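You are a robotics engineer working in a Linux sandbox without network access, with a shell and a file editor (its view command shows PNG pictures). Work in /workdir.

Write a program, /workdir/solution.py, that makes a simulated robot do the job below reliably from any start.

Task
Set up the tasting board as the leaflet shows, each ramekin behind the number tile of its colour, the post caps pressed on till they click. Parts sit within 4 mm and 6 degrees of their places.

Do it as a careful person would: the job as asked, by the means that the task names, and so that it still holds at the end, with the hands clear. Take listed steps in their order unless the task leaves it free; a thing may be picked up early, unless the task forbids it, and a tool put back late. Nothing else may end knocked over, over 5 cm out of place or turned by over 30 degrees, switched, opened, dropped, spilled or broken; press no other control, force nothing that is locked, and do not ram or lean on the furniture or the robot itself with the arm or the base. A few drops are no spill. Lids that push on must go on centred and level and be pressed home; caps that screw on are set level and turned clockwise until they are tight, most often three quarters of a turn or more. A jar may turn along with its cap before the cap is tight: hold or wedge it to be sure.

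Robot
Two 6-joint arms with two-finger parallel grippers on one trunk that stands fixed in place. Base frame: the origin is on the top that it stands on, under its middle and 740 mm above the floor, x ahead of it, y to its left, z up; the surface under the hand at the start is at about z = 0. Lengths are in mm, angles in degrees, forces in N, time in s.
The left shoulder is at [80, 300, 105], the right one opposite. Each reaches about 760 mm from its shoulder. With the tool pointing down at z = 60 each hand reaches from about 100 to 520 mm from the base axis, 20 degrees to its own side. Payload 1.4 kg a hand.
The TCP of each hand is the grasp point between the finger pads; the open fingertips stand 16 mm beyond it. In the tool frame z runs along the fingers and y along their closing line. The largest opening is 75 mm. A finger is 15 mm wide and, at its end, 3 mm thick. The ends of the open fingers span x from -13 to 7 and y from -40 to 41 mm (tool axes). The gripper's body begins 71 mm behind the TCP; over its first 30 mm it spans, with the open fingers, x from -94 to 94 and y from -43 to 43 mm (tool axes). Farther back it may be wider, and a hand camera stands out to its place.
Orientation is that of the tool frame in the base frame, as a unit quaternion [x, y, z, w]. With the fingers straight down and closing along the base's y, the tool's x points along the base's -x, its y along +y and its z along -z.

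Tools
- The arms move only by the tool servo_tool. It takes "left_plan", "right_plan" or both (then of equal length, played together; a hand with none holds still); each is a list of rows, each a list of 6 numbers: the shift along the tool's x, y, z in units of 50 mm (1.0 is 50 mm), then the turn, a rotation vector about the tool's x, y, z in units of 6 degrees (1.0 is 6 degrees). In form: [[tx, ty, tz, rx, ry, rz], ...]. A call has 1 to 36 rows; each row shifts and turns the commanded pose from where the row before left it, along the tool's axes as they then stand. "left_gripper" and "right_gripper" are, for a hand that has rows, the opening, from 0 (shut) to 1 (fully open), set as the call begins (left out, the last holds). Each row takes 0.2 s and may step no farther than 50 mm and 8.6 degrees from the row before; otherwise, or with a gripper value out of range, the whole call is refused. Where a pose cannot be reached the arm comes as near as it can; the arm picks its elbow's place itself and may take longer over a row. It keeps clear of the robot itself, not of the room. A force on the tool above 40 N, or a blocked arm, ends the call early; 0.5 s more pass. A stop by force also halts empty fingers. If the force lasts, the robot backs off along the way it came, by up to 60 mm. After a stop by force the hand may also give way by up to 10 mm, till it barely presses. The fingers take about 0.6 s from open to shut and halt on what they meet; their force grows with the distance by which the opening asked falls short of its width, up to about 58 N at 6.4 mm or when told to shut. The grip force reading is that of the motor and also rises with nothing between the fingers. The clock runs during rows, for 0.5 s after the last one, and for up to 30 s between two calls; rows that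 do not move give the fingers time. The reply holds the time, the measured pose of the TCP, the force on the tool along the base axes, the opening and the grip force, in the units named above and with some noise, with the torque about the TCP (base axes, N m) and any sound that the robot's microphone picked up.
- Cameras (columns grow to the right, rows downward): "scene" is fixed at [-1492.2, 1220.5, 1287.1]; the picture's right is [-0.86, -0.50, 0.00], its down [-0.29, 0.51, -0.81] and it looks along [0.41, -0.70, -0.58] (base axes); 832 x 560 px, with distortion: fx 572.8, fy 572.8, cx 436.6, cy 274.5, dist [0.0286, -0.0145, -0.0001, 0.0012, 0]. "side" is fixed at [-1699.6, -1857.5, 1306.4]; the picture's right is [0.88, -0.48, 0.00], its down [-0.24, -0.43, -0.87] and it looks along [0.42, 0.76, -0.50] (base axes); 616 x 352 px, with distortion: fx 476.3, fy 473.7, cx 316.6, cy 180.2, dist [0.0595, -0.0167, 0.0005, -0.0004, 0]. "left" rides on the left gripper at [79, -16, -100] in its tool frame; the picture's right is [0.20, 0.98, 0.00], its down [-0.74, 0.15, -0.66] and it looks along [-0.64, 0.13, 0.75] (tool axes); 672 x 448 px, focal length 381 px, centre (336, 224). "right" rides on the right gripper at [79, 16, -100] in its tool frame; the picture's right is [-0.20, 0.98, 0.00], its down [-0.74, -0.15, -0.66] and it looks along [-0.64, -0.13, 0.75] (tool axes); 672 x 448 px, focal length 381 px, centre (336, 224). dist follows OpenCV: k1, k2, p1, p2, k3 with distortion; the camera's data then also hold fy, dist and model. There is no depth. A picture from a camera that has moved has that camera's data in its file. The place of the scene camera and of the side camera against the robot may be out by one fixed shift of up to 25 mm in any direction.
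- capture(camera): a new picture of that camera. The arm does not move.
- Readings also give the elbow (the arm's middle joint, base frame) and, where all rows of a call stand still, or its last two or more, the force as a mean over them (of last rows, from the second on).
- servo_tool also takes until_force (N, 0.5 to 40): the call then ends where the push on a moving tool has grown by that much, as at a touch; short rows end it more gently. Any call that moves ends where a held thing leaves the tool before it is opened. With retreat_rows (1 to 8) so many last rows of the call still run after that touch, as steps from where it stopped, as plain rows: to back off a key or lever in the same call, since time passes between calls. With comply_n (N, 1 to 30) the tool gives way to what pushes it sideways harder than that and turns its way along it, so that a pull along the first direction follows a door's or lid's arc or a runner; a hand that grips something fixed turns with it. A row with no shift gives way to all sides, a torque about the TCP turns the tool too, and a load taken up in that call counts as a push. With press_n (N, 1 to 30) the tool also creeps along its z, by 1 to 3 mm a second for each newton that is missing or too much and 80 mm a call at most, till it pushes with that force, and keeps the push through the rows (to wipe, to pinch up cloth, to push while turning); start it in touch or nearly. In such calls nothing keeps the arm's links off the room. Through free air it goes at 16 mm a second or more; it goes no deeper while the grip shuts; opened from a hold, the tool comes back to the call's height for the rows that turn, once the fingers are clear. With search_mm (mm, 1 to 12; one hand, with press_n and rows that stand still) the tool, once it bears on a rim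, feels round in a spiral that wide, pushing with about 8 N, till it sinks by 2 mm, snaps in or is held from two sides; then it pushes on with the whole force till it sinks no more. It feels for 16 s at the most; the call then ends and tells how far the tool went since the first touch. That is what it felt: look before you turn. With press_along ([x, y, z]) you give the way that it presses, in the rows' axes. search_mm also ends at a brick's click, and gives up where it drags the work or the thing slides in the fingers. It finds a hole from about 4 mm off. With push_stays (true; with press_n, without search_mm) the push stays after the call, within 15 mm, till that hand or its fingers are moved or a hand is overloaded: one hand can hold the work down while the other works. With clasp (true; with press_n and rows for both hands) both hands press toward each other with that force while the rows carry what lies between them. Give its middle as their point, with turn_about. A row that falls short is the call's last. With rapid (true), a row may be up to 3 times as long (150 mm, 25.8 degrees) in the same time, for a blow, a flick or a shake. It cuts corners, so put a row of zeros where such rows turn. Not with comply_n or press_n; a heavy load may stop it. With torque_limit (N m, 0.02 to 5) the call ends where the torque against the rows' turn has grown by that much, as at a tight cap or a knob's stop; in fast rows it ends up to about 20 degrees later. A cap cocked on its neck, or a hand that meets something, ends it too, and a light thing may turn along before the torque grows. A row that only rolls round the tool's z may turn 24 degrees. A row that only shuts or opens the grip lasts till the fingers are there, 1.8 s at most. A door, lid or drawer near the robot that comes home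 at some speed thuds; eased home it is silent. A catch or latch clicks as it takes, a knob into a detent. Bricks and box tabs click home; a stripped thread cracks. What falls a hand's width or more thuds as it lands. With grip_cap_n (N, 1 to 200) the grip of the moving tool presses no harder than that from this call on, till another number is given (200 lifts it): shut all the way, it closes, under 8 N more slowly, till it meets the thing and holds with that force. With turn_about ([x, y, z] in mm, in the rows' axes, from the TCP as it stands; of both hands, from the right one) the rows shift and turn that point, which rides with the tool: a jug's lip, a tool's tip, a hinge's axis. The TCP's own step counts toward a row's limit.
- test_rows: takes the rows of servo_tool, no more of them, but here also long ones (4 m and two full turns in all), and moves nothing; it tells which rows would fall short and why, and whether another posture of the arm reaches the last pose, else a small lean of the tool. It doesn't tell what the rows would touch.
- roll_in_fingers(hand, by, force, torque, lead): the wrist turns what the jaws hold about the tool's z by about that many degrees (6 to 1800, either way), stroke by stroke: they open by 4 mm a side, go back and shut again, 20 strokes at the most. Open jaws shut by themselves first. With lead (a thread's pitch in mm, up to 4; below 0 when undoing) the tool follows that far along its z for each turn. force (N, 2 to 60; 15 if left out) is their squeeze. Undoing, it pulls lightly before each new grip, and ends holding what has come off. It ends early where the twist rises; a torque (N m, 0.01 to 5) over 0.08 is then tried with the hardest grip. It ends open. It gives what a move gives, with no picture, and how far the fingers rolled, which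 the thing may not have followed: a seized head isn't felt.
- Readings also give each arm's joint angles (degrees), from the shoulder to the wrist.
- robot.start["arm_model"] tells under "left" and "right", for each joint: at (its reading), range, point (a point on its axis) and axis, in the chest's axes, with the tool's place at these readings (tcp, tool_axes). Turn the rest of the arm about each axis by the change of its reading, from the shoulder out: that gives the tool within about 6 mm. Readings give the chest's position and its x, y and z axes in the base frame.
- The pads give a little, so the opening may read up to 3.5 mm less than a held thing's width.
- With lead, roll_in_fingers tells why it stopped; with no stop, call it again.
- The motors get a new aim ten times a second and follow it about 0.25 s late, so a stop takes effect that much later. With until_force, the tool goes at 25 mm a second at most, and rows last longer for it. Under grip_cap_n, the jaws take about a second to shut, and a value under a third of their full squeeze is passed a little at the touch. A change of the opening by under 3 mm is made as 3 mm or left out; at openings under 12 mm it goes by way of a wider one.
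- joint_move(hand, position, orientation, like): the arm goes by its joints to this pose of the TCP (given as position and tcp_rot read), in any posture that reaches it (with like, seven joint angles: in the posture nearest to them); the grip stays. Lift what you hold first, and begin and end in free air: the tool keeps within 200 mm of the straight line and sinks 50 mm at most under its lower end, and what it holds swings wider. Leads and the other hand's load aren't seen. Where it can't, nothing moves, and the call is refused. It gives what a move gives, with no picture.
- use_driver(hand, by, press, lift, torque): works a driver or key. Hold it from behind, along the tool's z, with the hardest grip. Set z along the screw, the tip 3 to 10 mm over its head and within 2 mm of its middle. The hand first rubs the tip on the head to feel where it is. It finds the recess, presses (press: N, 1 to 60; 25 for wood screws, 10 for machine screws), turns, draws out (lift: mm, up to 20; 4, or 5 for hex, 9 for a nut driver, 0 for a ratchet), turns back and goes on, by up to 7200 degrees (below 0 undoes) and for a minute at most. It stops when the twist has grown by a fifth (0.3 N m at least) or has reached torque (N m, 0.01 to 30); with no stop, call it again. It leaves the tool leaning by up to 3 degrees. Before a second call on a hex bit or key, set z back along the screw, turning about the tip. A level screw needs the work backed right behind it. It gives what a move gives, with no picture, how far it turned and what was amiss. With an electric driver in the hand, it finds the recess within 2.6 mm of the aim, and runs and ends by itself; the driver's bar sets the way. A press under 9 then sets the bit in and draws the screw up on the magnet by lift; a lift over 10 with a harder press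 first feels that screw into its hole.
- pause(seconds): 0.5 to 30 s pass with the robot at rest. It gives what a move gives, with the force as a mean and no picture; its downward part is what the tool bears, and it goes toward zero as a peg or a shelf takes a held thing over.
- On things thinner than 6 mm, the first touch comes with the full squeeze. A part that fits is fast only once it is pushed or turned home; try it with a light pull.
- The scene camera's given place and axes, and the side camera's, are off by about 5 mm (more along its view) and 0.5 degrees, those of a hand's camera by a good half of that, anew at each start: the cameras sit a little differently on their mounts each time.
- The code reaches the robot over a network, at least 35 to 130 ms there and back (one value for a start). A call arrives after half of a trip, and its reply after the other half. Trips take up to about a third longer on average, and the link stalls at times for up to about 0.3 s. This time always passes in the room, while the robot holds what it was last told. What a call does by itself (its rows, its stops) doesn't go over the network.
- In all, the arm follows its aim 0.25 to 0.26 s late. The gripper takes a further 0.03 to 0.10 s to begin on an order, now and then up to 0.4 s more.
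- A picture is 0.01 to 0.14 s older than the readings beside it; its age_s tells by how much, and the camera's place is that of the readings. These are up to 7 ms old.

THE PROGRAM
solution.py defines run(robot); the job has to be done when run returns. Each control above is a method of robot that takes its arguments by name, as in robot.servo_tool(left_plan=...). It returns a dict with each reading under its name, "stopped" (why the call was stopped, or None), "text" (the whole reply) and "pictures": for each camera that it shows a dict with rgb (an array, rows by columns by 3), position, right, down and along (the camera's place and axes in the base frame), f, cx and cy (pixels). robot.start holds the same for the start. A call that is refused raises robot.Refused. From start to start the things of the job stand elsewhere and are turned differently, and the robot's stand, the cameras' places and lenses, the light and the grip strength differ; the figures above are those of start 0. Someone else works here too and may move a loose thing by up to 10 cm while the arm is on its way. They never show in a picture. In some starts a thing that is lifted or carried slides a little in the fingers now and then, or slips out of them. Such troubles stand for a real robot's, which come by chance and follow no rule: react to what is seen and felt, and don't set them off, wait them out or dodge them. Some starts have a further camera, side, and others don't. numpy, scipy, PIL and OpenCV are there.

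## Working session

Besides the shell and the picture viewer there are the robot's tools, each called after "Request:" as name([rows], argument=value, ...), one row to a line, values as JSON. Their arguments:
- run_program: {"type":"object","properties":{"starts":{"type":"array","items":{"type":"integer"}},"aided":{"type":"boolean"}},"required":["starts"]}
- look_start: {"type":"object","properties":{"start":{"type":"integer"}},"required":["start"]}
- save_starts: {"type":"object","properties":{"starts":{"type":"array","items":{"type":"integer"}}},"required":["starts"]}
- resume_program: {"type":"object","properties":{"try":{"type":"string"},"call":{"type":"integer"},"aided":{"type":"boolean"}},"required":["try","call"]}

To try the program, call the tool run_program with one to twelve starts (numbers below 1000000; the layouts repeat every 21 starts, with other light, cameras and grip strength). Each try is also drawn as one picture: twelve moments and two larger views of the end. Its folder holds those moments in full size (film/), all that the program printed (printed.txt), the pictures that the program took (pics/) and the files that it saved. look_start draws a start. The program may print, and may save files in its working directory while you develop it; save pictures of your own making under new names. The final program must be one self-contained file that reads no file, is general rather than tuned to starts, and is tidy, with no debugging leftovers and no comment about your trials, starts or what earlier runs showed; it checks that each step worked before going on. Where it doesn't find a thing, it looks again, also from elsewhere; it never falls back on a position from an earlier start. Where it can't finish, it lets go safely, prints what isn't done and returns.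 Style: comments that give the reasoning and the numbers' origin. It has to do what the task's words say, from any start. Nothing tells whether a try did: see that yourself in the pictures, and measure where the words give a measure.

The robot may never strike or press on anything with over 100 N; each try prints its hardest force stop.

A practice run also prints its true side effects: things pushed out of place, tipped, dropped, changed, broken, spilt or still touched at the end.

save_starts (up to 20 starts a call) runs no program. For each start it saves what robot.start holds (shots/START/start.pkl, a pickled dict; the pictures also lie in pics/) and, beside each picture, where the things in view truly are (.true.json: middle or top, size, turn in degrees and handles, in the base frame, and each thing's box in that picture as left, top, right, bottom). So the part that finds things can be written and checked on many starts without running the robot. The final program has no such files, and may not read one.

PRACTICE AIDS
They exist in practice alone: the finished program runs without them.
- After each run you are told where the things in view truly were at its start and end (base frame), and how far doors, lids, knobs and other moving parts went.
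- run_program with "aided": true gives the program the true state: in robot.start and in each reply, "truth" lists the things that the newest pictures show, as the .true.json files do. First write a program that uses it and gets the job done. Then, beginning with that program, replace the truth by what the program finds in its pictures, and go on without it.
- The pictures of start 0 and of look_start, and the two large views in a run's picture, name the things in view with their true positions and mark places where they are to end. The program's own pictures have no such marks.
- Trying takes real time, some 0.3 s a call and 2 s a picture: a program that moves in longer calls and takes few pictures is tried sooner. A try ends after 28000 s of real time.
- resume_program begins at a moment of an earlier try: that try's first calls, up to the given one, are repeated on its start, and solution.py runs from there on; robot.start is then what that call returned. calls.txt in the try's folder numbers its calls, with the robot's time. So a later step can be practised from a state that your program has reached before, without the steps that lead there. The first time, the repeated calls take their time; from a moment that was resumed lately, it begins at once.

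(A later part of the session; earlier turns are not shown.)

```bash
cd /workdir && cat src/h_job.py
```

```text
from g_scout import *
from collections import Counter
from contextlib import contextmanager
from heapq import heappop, heappush


# ---------------------------------------------------------------- the job

class Place:
    """Where a part can stand: at the pose T on a parent. On its way down it has to enter a hole,
    or go onto a peg, at each of the heights in gates."""

    def __init__(self, kind, parent, T, gates=(), colour=None):
        self.kind, self.parent, self.T, self.gates, self.colour = kind, parent, T, gates, colour
        self.rise = max(gates, default=0) + 12


# The points of each part that have to hit their mark, by how many mm they may miss it, and by how
# many degrees the part may lean.
AIMS = {"ramekin": ([[0, 0, 0]], 0.6, 1.5), "post": ([[-7, -7, 0], [7, 7, 0]], 0.3, 1.5),
        "rail": ([[-POST_X, 0, 0], [POST_X, 0, 0]], 0.55, 0.5), "cap": ([[0, 0, 0]], 0.45, 1.5),
        "spoon": ([[0, 0, 0]], 0.4, 0.7), "tile": ([[-20, 0, 0], [20, 0, 0]], 0.35, 1.5)}
# How deep the parts sit in their stands.
SUNK = {"post": 14, "spoon": 27, "tile": 9}
# The slants in degrees at which a fallen part is looked for; it may lean on something.
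SLANTS = {"ramekin": range(0, 181, 15), "post": [0, *range(30, 151, 12)], "rail": range(0, 31, 3),
          "cap": range(0, 181, 30), "spoon": range(6, 161, 7), "tile": range(0, 91, 15)}
COMPASS = turn(2, np.arange(0, 360, 10) * DEG)


def around(thing, reach):
    """The corners of a square about a thing on the table."""
    return apply(thing.T, thing.shape.centre)[:2] + [[-reach, -reach], [reach, reach]]


def tipped(T):
    return T[2, 2] < np.cos(12 * DEG)


def grounded(part, T):
    """The pose, turned like T, in which a part touches the table with its middle over the origin."""
    return shifted(T, -np.append(apply(T, part.shape.centre)[:2], apply(T, part.shape.corners)[:, 2].min()))


def rests(part):
    """The ways in which a part may come to rest: on the table, a stand, the board, the ramekins or the rail."""
    R = turn(int(part.kind == "rail"), np.radians(SLANTS[part.kind]))
    R = np.vstack([R, {"tile": R @ turn(1, np.pi / 2), "rail": R[:3] @ turn(0, np.pi / 2)}.get(part.kind, R[:0])])  # on a side edge
    return [raised(grounded(part, T), z) for T in pose(R=R) for z in (0, 12, BOARD_TOP, 50, 86)]


class Job(Scout):
    def __init__(self, robot):
        super().__init__(robot)
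        self.steps, self.first, self.tried, self.troubles = {}, {}, Counter(), []
        # Of the carry that is under way: where from, where to, and the place that the part is in.
        self.origin = self.target = self.inside = None

    def places(self):
        """The leaflet's steps, in its order."""
        board = self.board
        return {"ramekin": [Place("ramekin", board, flat(x, RECESS_Y, 16), (8,), k) for k, x in enumerate(COLUMNS)],
                "post": [Place("post", board, flat(x, RAIL_Y, 10), (14,)) for x in (-POST_X, POST_X)],
                "rail": [Place("rail", board, flat(0, RAIL_Y, 74), (22,))],
                "cap": [Place("cap", board, flat(x, RAIL_Y, 86), (10,)) for x in (-POST_X, POST_X)],
                "spoon": [Place("spoon", board, flat(x, RAIL_Y, 16), (70, 8)) for x in COLUMNS],
                "tile": [Place("tile", board, flat(x, SLOT_Y, 14), (10,), k) for k, x in enumerate(COLUMNS)]}

    def goal(self, part, place, like=None):
        """The place's pose, turned as far as the part's symmetry allows towards the pose like."""
        T, turns = self.pose(place), TURNS[part.kind]
        R = T[:3, :3].T @ (self.world.where(part) if like is None else like)[:3, :3]
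        spin = np.arctan2(R[1, 0] - R[0, 1], R[0, 0] + R[1, 1])
        return T @ flat(0, 0, 0, np.round(spin * turns / (2 * np.pi)) * 2 * np.pi / turns if turns else spin)

    def error(self, part, place):
        """The part's shift and turn from its place, in the place's axes."""
        return offset(self.goal(part, place), self.world.where(part))

    def sits(self, part, place, spin=5.5):
        """Whether the part is in that place, and turned from it by no more than so many degrees."""
        error = self.error(part, place)
        return not part.lost and max(np.linalg.norm(error[:3]) / 3.5, np.hypot(*error[3:5]) / (5 * DEG), abs(error[5]) / (spin * DEG)) < 1

    def height(self, part, place):
        """How far the part still stands above its place, at its higher end."""
        keys = AIMS[part.kind][0]
        return (apply(self.world.where(part), keys) - apply(self.goal(part, place), keys))[:, 2].max()

    def pose(self, place):
        return self.world.where(place.parent) @ place.T

    def home(self, part):
        """The place that a part is in now."""
        if part.seat:
            return part.seat
        if part.parent and part.parent.kind.endswith("stand"):
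            return Place(part.kind, part.parent, part.T, (SUNK[part.kind],))
        over = [p for p in self.steps[part.kind]
                if np.linalg.norm(adjoint(pose([0, 0, -p.gates[0]])) @ self.error(part, p) * [1, 1, 0, 20, 20, 0]) < 10]
        return Place(part.kind, part.parent, part.T, over[0].gates if over else ())

    def vacant(self, place, part):
        return all(t is part or t.lost or np.linalg.norm((self.world.where(t) - self.pose(place))[:2, 3]) > 20
                   for t in self.world.all(place.kind))

    def berths(self, part, spins=(0,)):
        """The places in the stand that such parts come in."""
        return [Place(part.kind, stand, seat @ flat(0, 0, 0, a * DEG), (SUNK[part.kind],))
                for stand in self.world.all(part.kind + " stand") for seat in SEATS[part.kind] for a in spins]

    def spots(self, part, ways, count):
        """Free places on the table, away from the arms' feet, for a part that is turned in one of those ways."""
        world, ways = self.world, [grounded(part, pose(R=R)) for R in ways]
        T = np.array([pose([x, y, 0]) @ world.rng.choice(ways) for x in range(190, 500, 20) for y in range(-400, 410, 20)
                      if all(np.linalg.norm([x, y, 0] - hand.chain.base) > 220 for hand in self.hands)])
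        wide, near = Space(world, self.hands[0], [part], other=False).solids, Solids(world.placed([part]))
        T = T[(wide.gaps(part.shape, raised(T, 30), 40) > 5) & (near.gaps(part.shape, T, 40) > 18)]
        return [Place(part.kind, None, U) for U in world.rng.permutation(T)[:count]]

    def stops(self, part):
        """Places to stand a part on its way, to take it anew with another grip or hand. Spoons and
        tiles can't stand by themselves, but a spoon goes into its stand turned anyhow."""
        berths = self.berths(part, range(0, 360, 45) if part.kind == "spoon" else [0])
        return berths + self.spots(part, [turn(2, heading(self.board.T))], 30 * (part.kind not in ("spoon", "tile")))

    def plan(self, kind):
        """The next carry towards having all parts of a kind in their places: hand, part, grip and
        where to; or None if they are all there."""
        parts = self.world.all(kind)
        for part in parts:
            if kind in LYING and tipped(self.world.where(part)):
                return self.stand_up(part)
        return self.search(parts, GRIPS[kind], self.steps[kind], lambda: self.stops(parts[0]))

    def stand_up(self, part):
        """The next carry towards having a fallen part upright; it may first have to be laid down
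        another way round. The tool can't lean much more than 40 degrees near the table, so it helps
        that squat parts right themselves from a lean, and that a tile falls flat from one."""
        T, round_ = self.world.where(part), not TURNS[part.kind]
        goals, flat_down = self.steps[part.kind] + self.stops(part), laid(part, T)[:3, :3]
        beds = [R @ turn(1, a * DEG * round_) @ flat_down for R in COMPASS for a in (0, 18 * (T[2, 2] < -0.5))]
        if round_:
            goals += self.spots(part, COMPASS @ turn(1, 27 * DEG), 20)
        if part.kind == "rail":  # from its narrow side it topples at 27 degrees; the fingertips need 6 mm under it
            goals += [Place("rail", None, flat(*U[:2, 3], 6 * bool(roll), heading(U)) @ grounded(part, pose(R=turn(0, roll * DEG))))
                      for U in [T, self.first[part]] + [place.T for place in goals[1:7]] for roll in (-126, -54, 0, 54, 126)]
        if part.kind == "tile" and abs(T[2, 1]) < 0.7:
            beds += list(COMPASS @ Rotation.from_rotvec(0.7 * np.cross(T[:3, :3] @ flat_down[2], [0, 0, 1])).as_matrix() @ T[:3, :3])
        return self.search([part], GRIPS[part.kind] + rescues(part, T), [place for place in goals if self.vacant(place, part)],
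                           lambda: self.spots(part, beds, 25))

    def search(self, parts, grips, goals, more):
        """The first of the easiest series of carries (by A*) that gets the parts to the goals.
        more() gives places where they may stop on the way."""
        world, kind = self.world, parts[0].kind
        known, stops, start = {}, [], tuple(self.home(part) for part in parts)
        # A grip that has been tried on a part before counts against itself, and a little against its hand.
        worn = np.array([[[self.tried[part, hand, grip.name] for grip in grips] for hand in self.hands] for part in parts])
        worn = 0.5 * worn + 0.3 * worn.sum(2, keepdims=True) ** 2

        def apart(one, other):
            return np.linalg.norm((self.pose(one) - self.pose(other))[:3, 3])

        def ways(place, others):
            near = frozenset(p for p in others if apart(p, place) < 170)
            if (place, near) not in known:
                extra = [(None, SHAPES[kind], self.pose(p)) for p in near]
                spaces = [Space(world, hand, parts, other=False, fence=False, extra=extra) for hand in self.hands]
                brush = place in start and not place.parent
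                costs, tools = zip(*[stances(space, parts[0], self.pose(place), place.rise, grips, brush) for space in spaces])
                known[place, near] = np.array(costs), np.array(tools)
            return known[place, near]

        def carries(i, state, places):
            others = state[:i] + state[i + 1:]
            take, tools = ways(state[i], others)
            for place in places if np.isfinite(take.min()) else ():
                if place is not state[i] and all(apart(p, place) > 40 for p in others):
                    cost = take + ways(place, others)[0] + worn[i]
                    h, k = np.unravel_index(cost.argmin(), cost.shape)
                    grip = copy(grips[k])
                    grip.tool = inv(self.goal(parts[i], state[i])) @ tools[h, k]
                    # Any carry has its risk, and every gate adds to it, as does a carry that must follow.
                    risk = 2.5 + len(place.gates) * (apart(state[i], place) > 4) + 5 * (place in goals and place not in self.steps[kind])
                    risk += tipped(place.T)
                    if np.isfinite(cost[h, k]):
                        yield cost[h, k] + risk, (self.hands[h], parts[i], grip, place)

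        own = [[place for place in goals if place.colour in (None, part.colour)] for part in parts]
        for greed in (7, 20):  # the cost expected for each part that is left; the second finds long series sooner
            heap, count, done = [(0, 0, 0, start, None)], 0, set()
            while heap and len(done) < 200:
                _, _, spent, state, first = heappop(heap)
                wrong = [place not in places for place, places in zip(state, own)]
                key = frozenset(zip((part.colour for part in parts), state))
                if not any(wrong):
                    return first
                if key in done:
                    continue
                done.add(key)
                for i in range(len(parts)):
                    if wrong[i] or kind == "spoon":  # a spoon may have to move on to a hole farther off
                        options = list(carries(i, state, own[i]))
                        if wrong[i] and all(cost > 9 for cost, _ in options):
                            stops = stops or more()
                            options += carries(i, state, stops)
                        for cost, carry in options:
                            left, count = sum(wrong) - wrong[i] + (carry[3] not in goals), count + 1
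                            heappush(heap, (spent + cost + greed * left, count, spent + cost,
                                            state[:i] + (carry[3],) + state[i + 1:], first or carry))
        raise Trouble(f"no way is found to get every {kind} to its place")

    def steer(self, hand, wanted, mm, deg, tries=3):
        """Corrects the tool's pose until it is that near to wanted()."""
        for _ in range(tries):
            error = offset(wanted(), self.world.where(hand))
            if np.linalg.norm(error[:3]) < mm and np.linalg.norm(error[3:]) < deg * DEG:
                return
            self.slide(hand, wanted(), mm=12)

    def regain(self, thing):
        """Finds a thing again that isn't seen where it should be: first the stand or board that
        holds it, within a hand's width and a bit, and then the thing itself."""
        root, thing.gauged = thing.line()[-1], False
        if root.kind not in SLANTS:
            if self.inspect(root)[0] < 0.6:
                try:
                    self.find(root, self.views[-2:], around(root, 130), heading(root.T) + np.radians([-60, 60]))
                finally:
                    root.lost, root.misses = False, 0
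            if thing.kind == "spoon":
                self.gauge(thing)
            if root is thing or self.inspect(thing)[0] > 0.45:
                thing.misses = 0
                return
        elif self.inspect(thing, 1)[0] > 0.8:
            return
        self.seek(thing, self.views[-1:])

    def lodged(self, part, place):
        """Looks whether a lost part is in that place, perhaps only part of the way down."""
        world, before = self.world, self.world.save()
        T = inv(place.parent.T) @ self.goal(part, place)
        if part.kind == "spoon":
            T = T @ flat(0, 0, 0, self.error(part, place)[5])
        part.T, part.parent, part.lost = T, place.parent, False
        world.reset(part, doubt(1.5, 3, 3, 2))
        found, sought = world.choose(part, raised([T] * 3, np.linspace(0, place.gates[-1], 3)), doubt(2, 4, 10, 1.5), self.inspect(part)[1])
        if found < max(20, 0.68 * sought):
            world.restore(before)
            part.parent, part.lost = None, True
        return not part.lost

    def seek(self, part, views):
        """Finds a part that has fallen or been moved: in a hole near by, or else wherever it has
        come to rest, first roughly and then from near by. Each search that fails widens the next."""
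        world, anyhow = self.world, ([-np.pi, np.pi], rests(part))
        world.attach(part, None)
        part.lost, part.fallen, part.seat, part.misses, part.gauged = True, True, None, 0, False
< truncated lines 261-424 >
...f part.kind == "rail" else 8
        self.move(hand, [self.landing(hand, part, place, gate - depth, [1])[0]], mm=2.5, free=False)
        if 1.8 < gate - self.height(part, place) < 5.5:
            self.move(hand, [self.landing(hand, part, place, gate - depth - 3, [1])[0]], mm=2.5, free=False)
        if part.kind == "rail" and gate - self.height(part, place) > 4.5:  # one end may hang, turning it in the fingers
            self.jolted(hand, part, place)
            self.look(hand)
        return self.clicked or gate - self.height(part, place) > 4.5

    def thread(self, hand, part, place, gate):
        """Gets the held part through a gate. After misses the aim is scattered, as widely as the
        pictures leave open and in a widening spiral, and every few tries it is taken anew."""
        world, (keys, fine, _) = self.world, AIMS[part.kind]
        for attempt in range(18):
            if abs(hand.width - part.grip.reading) > 3:
                raise Trouble(f"the {part.kind} has turned in the fingers")
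            if attempt % 3 == 0:
                self.aim(hand, part, place, gate, 0, 2)
                self.jolted(hand, part, place)
                self.sight(hand, part)
                if part.kind != "ramekin" or attempt:
                    self.watch(hand, part, place, gate)
                if place.parent.misses > 1:
                    raise Trouble(f"the {place.parent.kind} isn't where it was")
            H = world.between(place.parent, part)[1]
            x = world.rng.multivariate_normal(np.zeros(6), H @ world.P @ H.T, check_valid="ignore") * (attempt > 1)
            bias = turn(2, 2.4 * attempt)[0] * 0.09 * attempt + (x[:3] + np.cross(x[3:], keys)) * [1, 1, 0]
            bias += self.sway(part, place, gate)
            bias -= unit(keys) * (bias * unit(keys)).sum(1).mean()  # the part can't stretch
            self.aim(hand, part, place, gate, bias, fine)
            if self.peck(hand, part, place, gate):
                return
        raise Trouble(f"the {part.kind} doesn't go in")

    def jolted(self, hand, part, place):
        """After a touch, the arm may have bent unseen, and the part and its place may have shifted."""
        self.world.P[hand.slots[18:], hand.slots[18:]] += (0.1 * DEG) ** 2
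        self.world.loosen(part, 0.03 * self.slack(part))
        if place.parent:
            self.world.loosen(place.parent, 0.003 * self.slack(place.parent))

    def sight(self, hand, part):
        """Looks at the held part. If it isn't seen, it may have swung about the pads, or slid along them."""
        world, match = self.world, self.look(hand).get(part)
        if match and not match.good:
            before, pads = world.save(), pose([0, 0, 8])
            swings = raised([pads] * 2, [0, 10])[:, None] @ pose(R=turn(1, np.arange(-60, 61, 10) * DEG)) @ inv(pads)
            found, sought = world.choose(part, swings.reshape(-1, 4, 4) @ part.T, doubt(2, 3, 2, 3), self.views[-1:])
            if found < max(25, 0.68 * sought):
                world.restore(before)

    def stance(self, hand, part, place):
        """How awkward it is to put the part there as it is held, and its pose there."""
        part.grip.tool = inv(part.T)
        costs, tools = stances(Space(self.world, hand, other=False, fence=False), part, self.pose(place), place.rise, [part.grip])
        return costs[0], tools[0] @ part.T

    def bring(self, hand, part, place):
        """Carries the held part to a place and through its gates."""
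        world = self.world
        self.draw_out(hand, part)
        cost, like = self.stance(hand, part, place)
        if np.isinf(cost):
            raise Trouble(f"the {part.kind} can't be put there as it is held")
        self.travel(hand, hand.ik(raised(like, place.rise) @ inv(part.T)), 0, self.last_postures(hand, part, like))
        world.loosen(part, 0.1 * self.slack(part))
        self.sight(hand, part)
        if place.parent and place.parent.misses:
            place.parent.misses = 2
            raise Trouble(f"the {place.parent.kind} isn't where it was")
        self.inside = place
        for gate in place.gates:
            self.thread(hand, part, place, gate)

    def put(self, hand, part, place):
        world = self.world
        self.tried[part, place] += 1
        if not (part.kind == "spoon" and self.sits(part, place, 25)):  # such a spoon is turned where it stands
            self.bring(hand, part, place)
        if self.height(part, place) > 3 or part.kind != "cap":
            self.slide(hand, raised(self.goal(part, place), -1) @ inv(part.T), mm=4, free=False)
        self.play(hand, "push", apply(world.where(part), part.shape.centre), 4)
        if place in self.steps["cap"]:
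            self.press(hand, part, place)
        elif self.height(part, place) > 1.5:
            self.play(hand, "push", apply(world.where(part), part.shape.centre), 9)
        self.play(hand, "ease", 0.5)
        self.jolted(hand, part, place)
        self.look(hand)
        if place.gates and self.height(part, place) > 3:
            if not self.clicked:
                raise Trouble(f"the {part.kind} doesn't go all the way down")
            self.play(hand, "push", world.where(part)[:3, 3], 9)  # the rail and the post have come up with the cap
            self.play(hand, "ease", 1)
        if place in self.steps["cap"] and not self.clicked:
            print("A cap is down and has been pressed hard, but no click was heard.")
        self.leave(hand, part, place)

    def leave(self, hand, part, place):
        """Lets go of a part that has got to a place, and sees whether it stays there."""
        self.world.attach(part, place.parent)
        self.inside, part.misses, part.gauged = None, 0, False
        if place in self.steps[part.kind]:
            part.T, part.seat = inv(self.board.T) @ self.goal(part, place), place
        else:
            self.world.loosen(part, self.slack(part))
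        self.let_go(hand, part, part.grip.opening)
        part.lost = tipped(place.T)
        self.look(hand)
        part.misses *= 2  # if it isn't seen now, it is looked for at once

    def press(self, hand, part, place):
        """Leans ever harder on a cap till it clicks. If it doesn't, the fingertips may have come
        down on the rail, so they take it anew higher up."""
        for attempt in range(2):
            if attempt and not self.clicked:
                self.play(hand, "ease")
                self.world.attach(part, self.board)
                self.play(hand, "grip", part.grip.opening)
                self.slide(hand, raised(self.world.where(hand), 4))
                self.play(hand, "grip", 0, part.grip.force)
                self.world.attach(part, hand)
            for newtons in (9, 14, 19, 24, 28, 32):
                if not self.clicked and self.height(part, place) < 5:
                    self.play(hand, "push", self.world.where(part)[:3, 3], newtons)

    def locked(self, thing):
        """Once a cap has clicked, it holds the rail and the posts, and none of them may be lifted."""
        return thing.seat and thing.kind in ("post", "rail", "cap") and any(cap.seat for cap in self.world.all("cap"))

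    def unload(self, hand, part):
        """Gets a part out of the hand after a mishap: to where it was going if that is worth
        another try, else back to where it came from, else to any safe place."""
        self.draw_out(hand, part)
        self.refresh()
        self.world.loosen(part, self.slack(part))
        self.sight(hand, part)
        self.gauge(part) if part.kind == "spoon" else self.inspect(part)
        for place in [self.target, self.origin] + self.stops(part):
            if self.tried[part, place] < 3 and self.vacant(place, part) and np.isfinite(self.stance(hand, part, place)[0]):
                return self.put(hand, part, place)
        self.set_down(hand, part)

    def set_down(self, hand, part):
        """The last resort: takes a part, however it is held, over a free spot of the table and lowers it."""
        world, space = self.world, Space(self.world, hand, other=False)
        self.draw_out(hand, part)
        tool = raised(world.where(hand), 25 - apply(world.where(part), part.shape.corners)[:, 2].min())
        spots = world.rng.uniform([180, -330, 0], [420, 330, 0], (300, 3)) - hand.chain.base
        swing = np.arctan2(spots[:, 1], spots[:, 0]) - hand.true()[0]
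        Q = hand.ik(pose(hand.chain.base + spots + [0, 0, tool[2, 3]], turn(2, swing) @ tool[:3, :3]))
        Q = Q[hand.room(Q) > 8]
        self.travel(hand, Q[space.clearance(Q, reach=40).argmax()])
        self.lower(hand, part)

    def lower(self, hand, part):
        """Lowers a part onto whatever is under it and lets it go; how it ends up is yet to be seen."""
        world = self.world
        Q = hand.ik(raised([world.where(hand)] * 100, -2.0 * np.arange(100)))
        Q = Q[np.logical_and.accumulate(hand.room(Q) > 2)]
        free = np.logical_and.accumulate(Space(world, hand, fence=False).clearance(Q) > -3).sum()
        try:
            self.slide(hand, raised(world.where(hand), -2.0 * free), mm=6, free=False)
        finally:
            world.attach(part, None)
            part.lost, self.inside = True, None
            self.let_go(hand, part, hand.width + 14)

    def refresh(self):
        """Finds whatever has fallen, or has been missed in two looks running."""
        for thing in self.world.things:
            if thing.lost:
                self.seek(thing, [])
            elif thing.misses > 1 and thing.seat in (None, self.target) and not (thing.line()[-1].parent or self.locked(thing)):
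                self.regain(thing)

    def recover(self):
        """Brings the job back to where the hands are empty and all things are accounted for."""
        for hand in self.hands:
            part = self.world.load(hand)
            if part and part.kind == "cap" and self.clicked:
                self.leave(hand, part, self.target)
                continue
            if part:  # a stop halts the fingers, so only shutting them anew tells if they still hold it
                self.play(hand, "grip", 0, part.grip.force)
                part.grip.reading = hand.width
            if part and hand.width < 2:
                self.world.attach(part, None)
                part.lost, self.inside = True, None
                self.slide(hand, raised(self.world.where(hand), 15))
            elif part and part.kind != "spoon" and abs(hand.width - part.grip.width) > 5:  # caught anyhow as it fell
                self.lower(hand, part)
            elif part:
                self.unload(hand, part)
        self.refresh()

    def check_spoons(self):
        """Nothing keeps a spoon from turning in its hole, so each is measured before it is taken and
        after it is let go. Over 3 degrees off it is put right; with each try a little more will do."""
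        def askew(spoon):
            return spoon.seat and not self.sits(spoon, spoon.seat, min(5, 3 + self.tried[spoon, "turn"] / 2))

        for spoon in self.world.all("spoon"):
            if not spoon.gauged or askew(spoon):
                self.gauge(spoon)
            if askew(spoon):
                spoon.seat = None
                self.tried[spoon, "turn"] += 1

    def check_colours(self, kind):
        """Two parts that have both been moved may have been taken for each other, and one that has
        fallen may be upside down. So the finished row is looked over."""
        parts, views = self.world.all(kind), []
        points = np.vstack([apply(self.world.where(part), TOPS[kind]) for part in parts])
        self.show(points, points.mean(0), views)
        self.tell_colours(parts, views)
        for part in parts:
            if part.fallen:
                self.tell_ends(part)
                part.fallen = not part.seat

    @contextmanager
    def guarded(self):
        """Notes a mishap and goes on. A pose beyond the arm's length gives a ValueError."""
        try:
            yield
        except (Trouble, ValueError) as trouble:
            self.troubles.append(str(trouble))

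    def step(self, kind):
        """Carries parts till all of the kind are in place, and tells if they are."""
        patience = len(self.troubles) + 15
        for _ in range(50):
            with self.guarded():
                self.recover()
                if kind == "spoon":
                    self.check_spoons()
                if kind in TOPS and all(part.seat for part in self.world.all(kind)):
                    self.check_colours(kind)
                carry = self.plan(kind)
                if carry is None:
                    return True
                hand, part, grip, self.target = carry
                self.tried[part, self.target] = 0
                self.take(hand, part, grip)
                self.put(hand, part, self.target)
            if len(self.troubles) >= patience:
                break
        return False

    def review(self):
        """Looks once more at every part on the board, and tells if all are as they should be."""
        parts = [thing for thing in self.world.things if thing.seat]
        for part in parts:
            part.misses, part.gauged = 1, False
        self.check_spoons()
        for part in parts:
            if part.misses and self.inspect(part, 3)[0] < 0.35 and not self.locked(part):
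                self.seek(part, self.views[-3:])
            if part.seat and not self.sits(part, part.seat):
                self.inspect(part)
                part.seat = part.seat if self.sits(part, part.seat) or self.locked(part) else None
        return all(part.seat for part in parts)

    def work(self):
        self.survey()
        self.steps, self.first = self.places(), {thing: thing.T for thing in self.world.things}
        for _ in range(5):
            with self.guarded():
                if not all(self.step(kind) for kind in self.steps) or self.review():
                    break

    def finish(self):
        """Leaves the hands empty and clear of everything, and tells what isn't done."""
        why = self.troubles[-1:]
        for hand in sorted(self.hands, key=lambda hand: not self.world.load(hand)):
            for rid in (self.set_down, self.set_down, self.lower, self.lower):
                with self.guarded():
                    if self.world.load(hand):
                        rid(hand, self.world.load(hand))
                    self.make_room(hand)
                    break
        done = Counter(t.kind for t in self.world.things if t.seat and self.sits(t, t.seat))
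        left = {kind: len(places) - done[kind] for kind, places in self.steps.items()}
        if left and not any(left.values()):
            print("The tasting board is set up.")
        else:
            print("Not in place: " + (", ".join(f"{kind} x {n}" for kind, n in left.items() if n) or "every part"), *why, sep="; ")


def run(robot):
    job = Job(robot)
    with job.guarded():
        job.work()
    job.finish()
```

```bash
cd /workdir && sed -n 255,428p src/h_job.py
```

```text
    def seek(self, part, views):
        """Finds a part that has fallen or been moved: in a hole near by, or else wherever it has
        come to rest, first roughly and then from near by. Each search that fails widens the next."""
        world, anyhow = self.world, ([-np.pi, np.pi], rests(part))
        world.attach(part, None)
        part.lost, part.fallen, part.seat, part.misses, part.gauged = True, True, None, 0, False
        self.tried[part] += 1
        if not any(np.hypot(*self.error(part, place)[:2]) < 15 and self.vacant(place, part) and self.lodged(part, place)
                   for place in self.steps[part.kind] + self.berths(part)):
            last = part.T
            try:
                self.find(part, views, around(part, min(40 + 90 * self.tried[part], 330)), *anyhow)
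                self.find(part, self.inspect(part, 2, 2)[1], around(part, 28), *anyhow, looks=2)
            except Trouble:
                part.T, part.lost = last, True
                raise
            if part.kind in TOPS:
                self.tell_ends(part)
            self.level(part)
        self.tried[part] = 0

    def level(self, part):
        """A part that seems to stand or lie nearly flat on the table or the board does so exactly."""
        T, (x, y, _) = part.T, apply(part.T, part.shape.centre)
        ways = [flat(x, y, 0, heading(T))]
        if part.kind in LYING:
            ways.append(flat(x, y, LYING[part.kind][0], np.arctan2(T[1, 2], T[0, 2])) @ laid(part, T))
        for U in (raised(way, z) for way in ways for z in (0, BOARD_TOP)):
            if np.abs(apply(U, part.shape.corners) - apply(T, part.shape.corners))[:, 2].max() < 3.5:
                self.world.measure(None, part, U, np.linalg.inv(carried(doubt(50, 0.4, 90, 0.2), pose(R=U[:3, :3]))))

    def take(self, hand, part, grip):
        world = self.world
        tool = lambda: world.where(part) @ grip.tool
        away = lambda: backed(tool(), apply(world.where(part), part.shape.corners)[:, 2].max())
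        self.tried[part, hand, grip.name] += 1
        self.origin, self.clicked = self.home(part), False
        self.travel(hand, hand.ik(away()), 150, [hand.ik(tool())], grip.opening)
        part.misses = 0
        self.look(hand)
        if not part.misses:
            self.steer(hand, away, 4, 2)
            self.slide(hand, raised(tool(), 5), mm=16)
            self.look(hand)
        if part.misses:
            part.misses = 2
            self.slide(hand, away(), mm=16)
            raise Trouble(f"the {part.kind} isn't where it was")
        if grip.low:  # only fingertips that are right down on the table get hold of something so thin
            self.steer(hand, lambda: raised(tool(), 4), 1.5, 1.2)
            self.slide(hand, raised(tool(), -3), mm=4, free=False)
            self.play(hand, "ease")
        else:
            self.steer(hand, tool, 1.2, 1.2)
        self.play(hand, "grip", 0, grip.force)
        part.gauged, grip.reading = False, hand.width
        if not -5 < hand.width - grip.width < 3:
            part.misses = 2
            self.let_go(hand, part, grip.opening)
            raise Trouble(f"the fingers missed the {part.kind}")
        # The pads draw the part to their middle and square it up; a spoon's bowl may stay askew.
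        world.attach(part, hand)
        askew = (5 if part.kind == "spoon" else 0.5) * DEG
        world.loosen(part, carried(np.diag(np.square([0.3, 2, 0.3, 0.04, 0.01, 0.04])), part.T))
        to_tool = adjoint(inv(grip.tool))
        world.measure(hand, part, inv(grip.tool), to_tool.T @ np.diag([0, 0.3 ** -2, 0, askew ** -2, 0, askew ** -2]) @ to_tool)
        part.seat, part.grip, self.inside = None, grip, self.origin

    def draw_out(self, hand, part):
        """Lifts the held part straight out of the place that it is in, if any."""
        place, self.inside = self.inside, None
        if place:
            self.slide(hand, raised(self.world.where(hand), max(3, place.rise - self.height(part, place))), mm=8, free=False)
            self.play(hand, "ease")
        if place and place.parent:
            self.world.loosen(place.parent, 0.1 * self.slack(place.parent))

    def let_go(self, hand, part, opening):
        """Opens the fingers without a push left in the arm, and backs them off the part."""
        self.play(hand, "ease")
        self.play(hand, "grip", opening)
        top = apply(self.world.where(part), part.shape.corners)[:, 2].max()
        self.slide(hand, backed(self.world.where(hand), top), mm=16)

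    def blur(self, part, place):
        """The covariance, in the base's axes, of the least sure of the points that are to hit
        their mark, and that point in the part's frame."""
        H, R = self.world.between(place.parent, part)[1], self.world.where(part)[:3, :3]
        moves = [(R @ adjoint(pose(np.negative(key)))[:3] @ H, key) for key in AIMS[part.kind][0]]
        return max(((M @ self.world.P @ M.T, key) for M, key in moves), key=lambda item: item[0].trace())

    def watch(self, hand, part, place, gate):
        """Has the other hand look at the part's foot and its mark from where that tells most."""
        spread, key = self.blur(part, place)
        foot = part.shape.surface[part.shape.surface[:, 2] > 1]
        foot = foot[np.argsort(np.linalg.norm(foot - key, axis=1))[:24]]
        goal = self.goal(part, place)
        mark = apply(raised(goal, gate), key)
        points = np.vstack([apply(self.world.where(part), foot), apply(raised(goal, gate + 0.5), foot[::2] * [1, 1, 0])])

        def worth(camera, visible):
            ray = mark - camera[:3, 3]
            across = (np.eye(3) - np.outer(unit(ray), unit(ray))) / (0.0007 ** 2 * ray @ ray)  # a quarter pixel
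            left = np.linalg.inv(np.linalg.inv(spread + 0.04 * np.eye(3)) + across)
            return visible(points).mean() ** 2 / np.sqrt(left.diagonal() @ [1, 1, 0.3])

        return self.peer(mark, worth, 150, 330, [self.world.other(hand)], postures=self.last_postures(hand, part, goal))

    @staticmethod
    def last_postures(hand, part, goal):
        """The arm's postures with the part at that goal, and after backing off it."""
        tool = goal @ inv(part.T)
        return hand.ik(np.array([tool, backed(tool, apply(goal, part.shape.corners)[:, 2].max())]))

    def sway(self, part, place, gate):
        """How far the pegs or the rail's hole that make a gate stand off their nominal place, for
        each of the part's key points: the posts lean a little in their sockets."""
        world, goal, out = self.world, self.goal(part, place), []
        guides = [t for t in world.all("rail" if part.kind == "spoon" else "post") if t.seat and place.T[2, 3] + gate > 80]
        for mark in apply(raised(goal, gate), AIMS[part.kind][0]):
            guide = min(guides, key=lambda t: np.linalg.norm(world.where(t)[:3, 3] - mark), default=None)
            out.append(apply(world.where(guide) @ inv(self.goal(guide, guide.seat)), mark) - mark if guide else 0 * mark)
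        return (np.array(out) @ goal[:3, :3]).clip(-2.5, 2.5) * [1, 1, 0]

    def landing(self, hand, part, place, height, joints, bias=0):
        """The posture, changed in those joints alone, that puts the part at that height over its
        place; by how much its key points then miss their marks, and how many degrees it is askew."""
        q, keys = hand.true(), np.array(AIMS[part.kind][0], float)
        goal = raised(self.goal(part, place), height)
        marks = apply(goal, keys + bias)
        for _ in range(4):
            T = hand.fk(q) @ part.T
            points, askew = apply(T, keys), rotvec(goal[:3, :3] @ T[:3, :3].T) * [1, 1, 0.3]
            J = np.array([hand.chain.jacobian(q, p) for p in points])
            A, b = [J[:, 2].mean(0)], [(marks - points)[:, 2].mean()]
            if len(joints) > 1:  # a degree of tilt counts as much as a tenth of a millimetre
                A += [*J[:, :2].reshape(-1, 6), *(hand.chain.screws(q)[3:] * [[6], [6], [1.8]])]
                b += [*(marks - points)[:, :2].ravel(), *(6 * askew)]
            q[joints] += np.linalg.lstsq(np.array(A)[:, joints], b, rcond=None)[0]
        return q, np.abs(marks - points)[:, :2].max(), np.linalg.norm(askew) / DEG

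    def hover(self, hand, part, place, gate):
        """Raises the shoulder till the part is clear of the gate. It moves in jerks of up to a degree."""
        for _ in range(3):
            if self.height(part, place) < gate + 2.5 + (part.kind == "rail"):
                self.move(hand, [self.landing(hand, part, place, gate + 1, [1])[0] - [0, 0.8 * DEG, 0, 0, 0, 0]], mm=5)

    def aim(self, hand, part, place, gate, bias, fine):
        """Aims the hovering part with the wrist, whose joints move most smoothly, and with the whole
        arm only if it would end askew. Every move lands about 0.7 mm off by chance, so it is
        repeated till the readings show a lucky one."""
        lean = AIMS[part.kind][2]
        for ease in np.linspace(1, 2, 9):
            self.hover(hand, part, place, gate)
            _, miss, askew = self.landing(hand, part, place, gate, [1], bias)
            if miss < fine * ease and askew < (lean + 0.2) * ease:
                return
            q, _, askew = self.landing(hand, part, place, gate, [1, 3, 4, 5], bias)
            q[1] = hand.true()[1]
            if askew > lean * ease or self.height(part, place) > gate + 16:
                q = self.landing(hand, part, place, gate + 1, list(range(6)), bias)[0] - [0, 0.8 * DEG, 0, 0, 0, 0]
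                self.slide(hand, hand.fk(q), mm=12)
            else:
                self.move(hand, [q])

    def peck(self, hand, part, place, gate):
        """Lowers the part through a gate with the shoulder alone, as each further joint would add
        its own jerk. The arm is so soft that a miss only rests the part on the rim, with about
        4 N, which bends it by 1 to 3 mm more than the readings show. Tells if it went in."""
        depth = 12 if part.kind == "rail" else 8
        self.move(hand, [self.landing(hand, part, place, gate - depth, [1])[0]], mm=2.5, free=False)
        if 1.8 < gate - self.height(part, place) < 5.5:
            self.move(hand, [self.landing(hand, part, place, gate - depth - 3, [1])[0]], mm=2.5, free=False)
        if part.kind == "rail" and gate - self.height(part, place) > 4.5:  # one end may hang, turning it in the fingers
```

```bash
cd /workdir && cat src/b_arm.py && sed -n 1,200p src/g_scout.py
```

```text
from a_geom import *


# ---------------------------------------------------------------- driving a soft arm

class Arm:
    """Drives one arm in joint space through servo_tool's rows and makes up for joint friction.

    A joint only follows once its command leads it by a certain angle. After every free move a small
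    Kalman filter learns that lead for either direction, and how far the robot's command has crept
    from the aim that is kept here. At rest the command goes back to the middle between the two
    leads, so that the joint neither moves nor pushes."""

    STIFFNESS = np.array([80, 80, 80, 10, 10, 10.0])  # N m per radian, from force against sag
    # How much the middle of the two leads and half their distance vary from place to place, and the
    # latter from arm to arm; from the scatter of the joints' readings after free moves.
    STRAY = np.outer([0.1, 0.07, 0.08], [1, 1.8, 2.3, 2.1, 1.3, 1.3]) * DEG

    def __init__(self, robot, hand, hear):
        self.robot, self.hand, self.hear = robot, hand, hear
        self.chain = Chain(robot.start, hand)
        self.learnt, self.P = np.zeros((3, 6)), np.diag(np.append(self.STRAY, np.zeros(6)) ** 2)
        self.read(robot.start)
        self.aim, self.stopped, self.tense = self.q.copy(), None, False

    def read(self, reply):
        R = Rotation.from_quat(reply[self.hand + "_tcp_rot"]).as_matrix()
        self.q = self.chain.fit(pose(reply[self.hand + "_position"], R), reply[self.hand + "_joint angles"])
        self.width = reply[self.hand + "_gripper_width"]
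        if reply.get("stopped"):  # a stop puts both arms' commands on their tools
            self.aim = self.q.copy()
            self.creep(3)

    def creep(self, mm):
        """Allows that the command has got so much farther from the aim, and a degree for each 12 mm."""
        A = adjoint(self.chain.fk(self.q)) * np.repeat([mm, mm * DEG / 12], 3)
        self.P[18:, 18:] += A @ A.T

    def forget(self, step):
        """What was learnt of one place counts the less, the farther the joints go from it."""
        keep = np.append(np.exp(-step / np.radians([[5], [20]]) - step.max() / (50 * DEG)), np.ones(12))
        self.learnt *= keep[:18].reshape(3, 6)
        self.P = self.P * np.outer(keep, keep) + np.diag(np.append(self.STRAY, np.zeros(6)) ** 2 * (1 - keep ** 2))

    def learn(self, ways, short):
        """Takes in by how much the joints that went those ways have fallen short."""
        to_joints, moved = np.linalg.inv(self.chain.screws(self.q)), ways != 0
        H = np.hstack([np.eye(6), np.diag(ways), np.diag(ways), to_joints])[moved]
        gain = self.P @ H.T @ np.linalg.inv(H @ self.P @ H.T + np.diag(self.STRAY[1, moved] ** 2))
        change = gain @ short[moved]
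        self.P -= gain @ H @ self.P
        self.learnt += change[:18].reshape(3, 6)
        self.aim = self.aim - to_joints @ change[18:]

    def lead(self, q, way):
        """How far the command must lead each joint to move it down (-1) or up (+1), or to hold
        it (0). The shoulder's friction grows with its load."""
        friction = np.array([0.44, 0.34 + 0.15 * abs(self.chain.weight(q)[1]), 1.05, 1.3, 1.0, 0.95]) * DEG
        return self.learnt[0] + way * (friction + self.learnt[1:].sum(0))

    def send(self, aims, **more):
        """Plays commanded joint angles, one row each."""
        for batch in batches(aims, 36):
            T = self.chain.fk(np.vstack([self.aim, batch]))
            rows = offset(T[:-1], T[1:]) / np.repeat([50, 6 * DEG], 3)
            reply = self.robot.servo_tool(**{self.hand + "_plan": rows.tolist()}, **more)
            self.aim, self.stopped = batch[-1], reply["stopped"]
            self.hear(reply)
            self.creep(0.25)
            if not self.stopped and "out of reach" in reply["text"]:  # a row that falls short shifts all later ones
                self.aim, self.stopped = self.q + self.lead(self.q, 0), "out of reach"
                self.creep(8)
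            if self.stopped:
                break

    def rows(self, aims, mm):
        """Splits the way through the commanded joint angles into rows of at most mm and 7 degrees."""
        out, last = [], self.aim
        for aim in np.clip(aims, self.chain.limits[:, 0] + DEG, self.chain.limits[:, 1] - DEG):
            T = self.chain.fk(np.linspace(last, aim, 7))
            shift, swing = 6 * np.linalg.norm(offset(T[:-1], T[1:]).reshape(6, 2, 3), axis=2).max(0)
            size = max(shift / mm, swing / (7 * DEG), np.abs(aim - last).max() / (min(7, mm / 4) * DEG))
            out += list(np.linspace(last, aim, int(size) + 2)[1:])
            last = aim
        return np.array(out)

    def follow(self, path, mm=32, free=True):
        """Moves the joint readings through path. A move that may end in touch with something
        is not free: it teaches nothing about friction, and its push stays."""
        aims, at, ways, since = [], self.q.copy(), np.zeros(6), self.q.copy()
        self.forget(np.abs(path[-1] - self.q))
        for q in path:
            way = np.where(np.abs(q - at) > 0.01 * DEG, np.sign(q - at), ways)
            since = np.where(way != ways, at, since)
            if not aims:  # take up most of the slack first, so that all joints set off together
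                aims.append(self.aim + 0.8 * (at + self.lead(at, way) - self.aim) * np.abs(way))
            aims.append(np.where(way, q + self.lead(q, way), self.aim))
            at, ways = q, way
        self.send(self.rows(aims + [aims[-1]] * 2 + [np.where(ways, at + self.lead(at, 0), self.aim)] * free, mm))
        self.tense = not free
        if free and not self.stopped:
            self.learn(ways, at - self.q)

    def ease(self, down=0.0):
        """Takes the push out of the joints, but for that share of the friction in shoulder and elbow."""
        if self.tense:
            self.tense = False
            self.send(self.rows([self.q + self.lead(self.q, np.array([0, down, down, 0, 0, 0]))], 10))

    def push(self, point, newtons):
        """Leans on what lies under that point of the hand, with a force straight down."""
        give = self.chain.jacobian(self.q, point)[2] * -newtons / 1000 / self.STIFFNESS
        aim = self.q + give + self.lead(self.q, np.sign(give) * [0, 1, 1, 0, 0, 0])
        self.tense = True
        self.send(self.rows([aim] * 3, 4))

    def grip(self, mm, force=200):
        """Sets the opening, and waits the second that the fingers may take."""
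        self.send(np.tile(self.aim, (5, 1)), grip_cap_n=force,
                  **{self.hand + "_gripper": float(np.clip(mm / 75, 0, 1))})
from f_plan import *
from scipy.optimize import linear_sum_assignment


# ---------------------------------------------------------------- moving about and looking

class Trouble(Exception):
    """A step did not go as planned."""


class Scout:
    """Moves the arms through free air and keeps the world's picture up to date."""

    # Where things are looked for: as far as the arms reach over the table.
    REGION = np.array([[80, -550], [750, 580]])
    # The share of its outline that a thing must show to count as found; small round ones fit more easily.
    SURE = {"board": 0.6, "leaflet": 0.5, "ramekin": 0.6, "cap": 0.85, "rail": 0.81, "tile stand": 0.76, "spoon": 0.55}

    def __init__(self, robot):
        self.robot = robot
        self.world = World({name: Arm(robot, name, self.hear) for name in HANDS}, robot.start)
        self.hands = list(self.world.hands.values())
        self.views, self.clicked = [], False

    def hear(self, reply):
        """Takes in a reply's sounds and both arms' readings."""
        self.clicked |= any(sound in reply["text"].partition("heard:")[2] for sound in ("click", "snap"))
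        for hand in self.hands:
            hand.arm.read(reply)
            hand.width = hand.arm.width
            self.world.moved(hand, hand.arm.q)

    def play(self, hand, action, *args, **more):
        """Runs one of the arm's actions."""
        hand.arm.stopped = None
        try:
            getattr(hand.arm, action)(*args, **more)
        except self.robot.Refused as refusal:
            hand.arm.stopped = str(refusal)
        if hand.arm.stopped and hand.arm.stopped != "out of reach":
            raise Trouble(f"the {hand.name} arm stopped: {hand.arm.stopped}")

    def move(self, hand, path, **more):
        """Takes the true joint angles through path."""
        if not (hand.room(np.array(path)) > 0).all():
            raise Trouble(f"the {hand.name} arm can't reach")
        self.play(hand, "follow", hand.readings(path), **more)

    def slide(self, hand, tool, **more):
        """Takes the tool to that pose along a straight line."""
        start = self.world.where(hand)
        step = offset(start, tool)
        count = int(np.linalg.norm(step[:3]) / 15) + 1
        self.move(hand, [hand.ik(start @ twist(step * (k + 1) / count)) for k in range(count)], **more)

    def travel(self, hand, goal, height=0, also=(), opening=None):
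        """Goes round whatever is in the way, and sets the fingers to the opening. The other arm
        makes room if it has to, also for the further postures in also."""
        world, other = self.world, self.world.other(hand)
        wanted = np.array([goal, *also])
        if not (hand.room(wanted) > 0).all():
            raise Trouble(f"the {hand.name} arm can't reach")
        with_other, without = (Space(world, hand, other=k, fence=False).clearance(wanted, opening) for k in (True, False))
        crowded = with_other < without.clip(None, 10)
        path = None if crowded.any() else Space(world, hand).route(goal, height)
        if path is None and not world.load(other):
            alone = Space(world, hand, other=False).route(goal, height)
            if alone is not None:
                self.make_room(other, np.vstack([np.linspace(a, b, 4) for a, b in zip([hand.true(), *alone], alone)] + [wanted]))
                path = Space(world, hand).route(goal, height)
        if path is None:
            raise Trouble(f"the {hand.name} arm finds no way")
        self.move(hand, np.repeat(path, 2, 0)[:-1])  # a short rest at each corner, so that it isn't cut
        if opening and abs(hand.width - opening) > 2:
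            self.play(hand, "grip", opening)

    def make_room(self, hand, postures=()):
        """Draws an arm back over its own foot, clear of the other arm in all those postures."""
        world = self.world
        space, side = Space(world, hand, postures=postures), np.sign(hand.chain.base[1])
        Q = np.array([hand.ik(pose(hand.chain.base + turn(2, side * a * DEG) @ [r, 0, z], pointing(side * a * DEG, 18 * DEG)))
                      for a in (0, -20, 15, -40, 30, 50, 65) for r in (240, 195) for z in (190, 160)])
        spare = np.where(hand.room(Q) > 4, space.clearance(Q).clip(None, 13), -99)
        for k in np.argsort(-spare, kind="stable")[:4]:
            path = Space(world, hand).route(Q[k], 150) if spare[k] > -4 else None
            if path is not None:
                return self.move(hand, np.repeat(path, 2, 0)[:-1])
        raise Trouble(f"the {hand.name} arm can't make room")

    def snap(self, hand):
        return self.world.register(View(self.robot.capture(camera=hand.name)["pictures"][hand.name], hand.name))

    def look(self, hand):
        """Takes a picture and fits all that it shows, large things first, as they tell where the
        camera is. Returns each thing's match."""
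        world, view = self.world, self.snap(hand)
        for old in self.views[:-2]:
            old.cache.clear()
        self.views = self.views[-19:] + [view]
        back = inv(world.where(view.eye))
        near = []
        for thing, shape, T in world.placed(world.all("leaflet")):
            centre = apply(back @ T, shape.centre)
            if -shape.radius < centre[2] < 420 + shape.radius and np.hypot(*centre[:2]) < centre[2] + 1.5 * shape.radius:
                size = world.expect(view, thing).sought
                if size > 8:
                    near.append((size * (0.1 if thing.line()[-1].parent else TRUST.get(thing.kind, 1)), thing))
        near = [thing for _, thing in sorted(near, key=lambda item: -item[0])]
        for thing in near:  # nothing is known for good, least of all what has play in its seat
            world.reset(thing, PLAY[thing.kind]) if thing.seat else world.loosen(thing, 1e-4 * self.slack(thing))
        before, tries = world.save(), []
        for shaken in (False, True):  # if things aren't where they should be, it may be the camera that isn't
            if shaken:
                world.restore(before)
                world.shake(view)
            matches = {thing: self.track(view, thing) for thing in near}
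            odd = sum(m.sought > 30 and (m.strayed or not m.good) for m in matches.values())
            tries.append((sum(m.found for m in matches.values()) - 15 * odd - 20 * shaken, matches, world.save()))
            if not odd:
                break
        _, matches, after = max(tries, key=lambda item: item[0])
        world.restore(after)
        for thing, match in matches.items():
            if match.sought > 20:
                thing.misses = 0 if match.good else thing.misses + (match.share < 0.45)
        return matches

    def slack(self, thing):
        """How far a thing may have gone unnoticed: slid in the fingers, shaken in its seat or nudged."""
        if isinstance(thing.parent, Hand):
            return carried(np.diag(np.square([3, 0.2, 3, 0.01, 0.1, 0.01])), thing.T)
        spin = thing.kind not in ("ramekin", "cap") or thing.T[2, 2] < 0.9
        return carried(doubt(0.8, 2, 3 * spin, 0.8) if thing.parent else doubt(4, 0.05, 2 * spin, 0.05), pose(R=thing.T[:3, :3]))

    def track(self, view, thing):
        """Fits a thing where it is expected, or else near there."""
        world, held = self.world, isinstance(thing.parent, Hand)
        match, strayed = world.expect(view, thing).run(world.rng), False
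        if match.sought > 12 and (match.share < 0.7 or match.surprise > 12):
            wide = world.expect(view, thing, self.slack(thing)).run(world.rng)
            better = wide.found > match.found + 0.12 * wide.sought + 3 or match.surprise > 20
            if better and wide.share > 0.62 and wide.surprise < 20 and wide.found > (15 if held else 25):
                world.loosen(thing, self.slack(thing))
                match, strayed = wide, True
        match.strayed = strayed
        match.good = match.share > 0.5 and match.found > 10 and match.surprise < 25
        if match.good:
            world.accept(thing, match)
        return match

    def peer(self, target, worth, near, far, hands, floor=0, postures=()):
        """Looks at the target from the posture that is worth most. worth(camera, visible) rates a
        camera pose, where visible(points) tells which of them it would show."""
        world, choices = self.world, []
        for hand in hands:
            space = Space(world, hand, postures=postures)
            Q = space.vantages(target, near, far, floor)[:80]
            solids, own = Solids(world.placed() + world.body(world.other(hand))), space.fingers()
            for q, camera in zip(Q, hand.fk(Q) @ hand.camera.T):
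                def visible(points):
                    X = apply(inv(camera), points)
                    seen = self.views[-1].inside(self.views[-1].project(X), 20) & (X[:, 2] > 60)
                    seen[seen] = ~(own.hide(np.zeros(3), X[seen], 4) | solids.hide(camera[:3, 3], points[seen], -0.7))
                    return seen
                way = np.linalg.norm((q - hand.true()) * Space.LEVER)
                choices.append((worth(camera, visible) * (1 - way / 8000), hand, q))
        for value, hand, q in sorted(choices, key=lambda choice: -choice[0])[:3]:
            path = Space(world, hand).route(q, 150) if value > 0 else None
            if path is not None:
                self.move(hand, np.repeat(path, 2, 0)[:-1])
                return self.look(hand)
        return None

    def idle(self):
        return [hand for hand in self.hands if not self.world.load(hand)]

    def unseen(self, points, views):
        """Which of the points none of the views shows from near enough."""
        solids, left = Solids(self.world.placed()), np.ones(len(points), bool)
        for view in views:
            camera = self.world.where(view.eye)
            X = apply(inv(camera), points)
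            left &= ~(view.inside(view.project(X), 25) & (X[:, 2] > 60) & (X[:, 2] < 420)
                      & ~Solids(view.hands).hide(np.zeros(3), X, 6) & ~solids.hide(camera[:3, 3], points, 0))
        return left

    def locate(self, thing, views, region, yaws, rests, sure):
        """Searches the views for a thing, along with what it holds, in each of the ways it may rest."""
        world, own = self.world, thing.shape
        thing.lost = True
        views = [world.unexplained(view) for view in views] if len(rests) > 1 else views
        held = [Piece(apply(world.between(thing, t)[0], p.corners), p.smooth) for t in world.things if thing in t.line()[1:]
                for p in (STEM if t.kind == "spoon" else t.shape).pieces]
        thing.shape = Shape(own.pieces + held, own.rims) if held else own
        before, round_ = world.save(), thing.kind in ("ramekin", "cap") and len(rests) == 1
        places = world.sweep(thing.shape, views, *region, [0, 0] if round_ else yaws, rests)
        if thing.kind == "rail" and len(rests) > 1:  # a coarse search hardly tells which of its sides is up
            places = [T @ pose(own.centre, turn(0, roll - np.arctan2(T[2, 1], T[2, 2]))) @ pose(-own.centre)
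                      for T in places for roll in np.radians([-45, 0, 45, 90])]
        spread = doubt(4, 0.05, 2 * (not round_), 0.1) if len(rests) == 1 else doubt(3, 5, 5)
```

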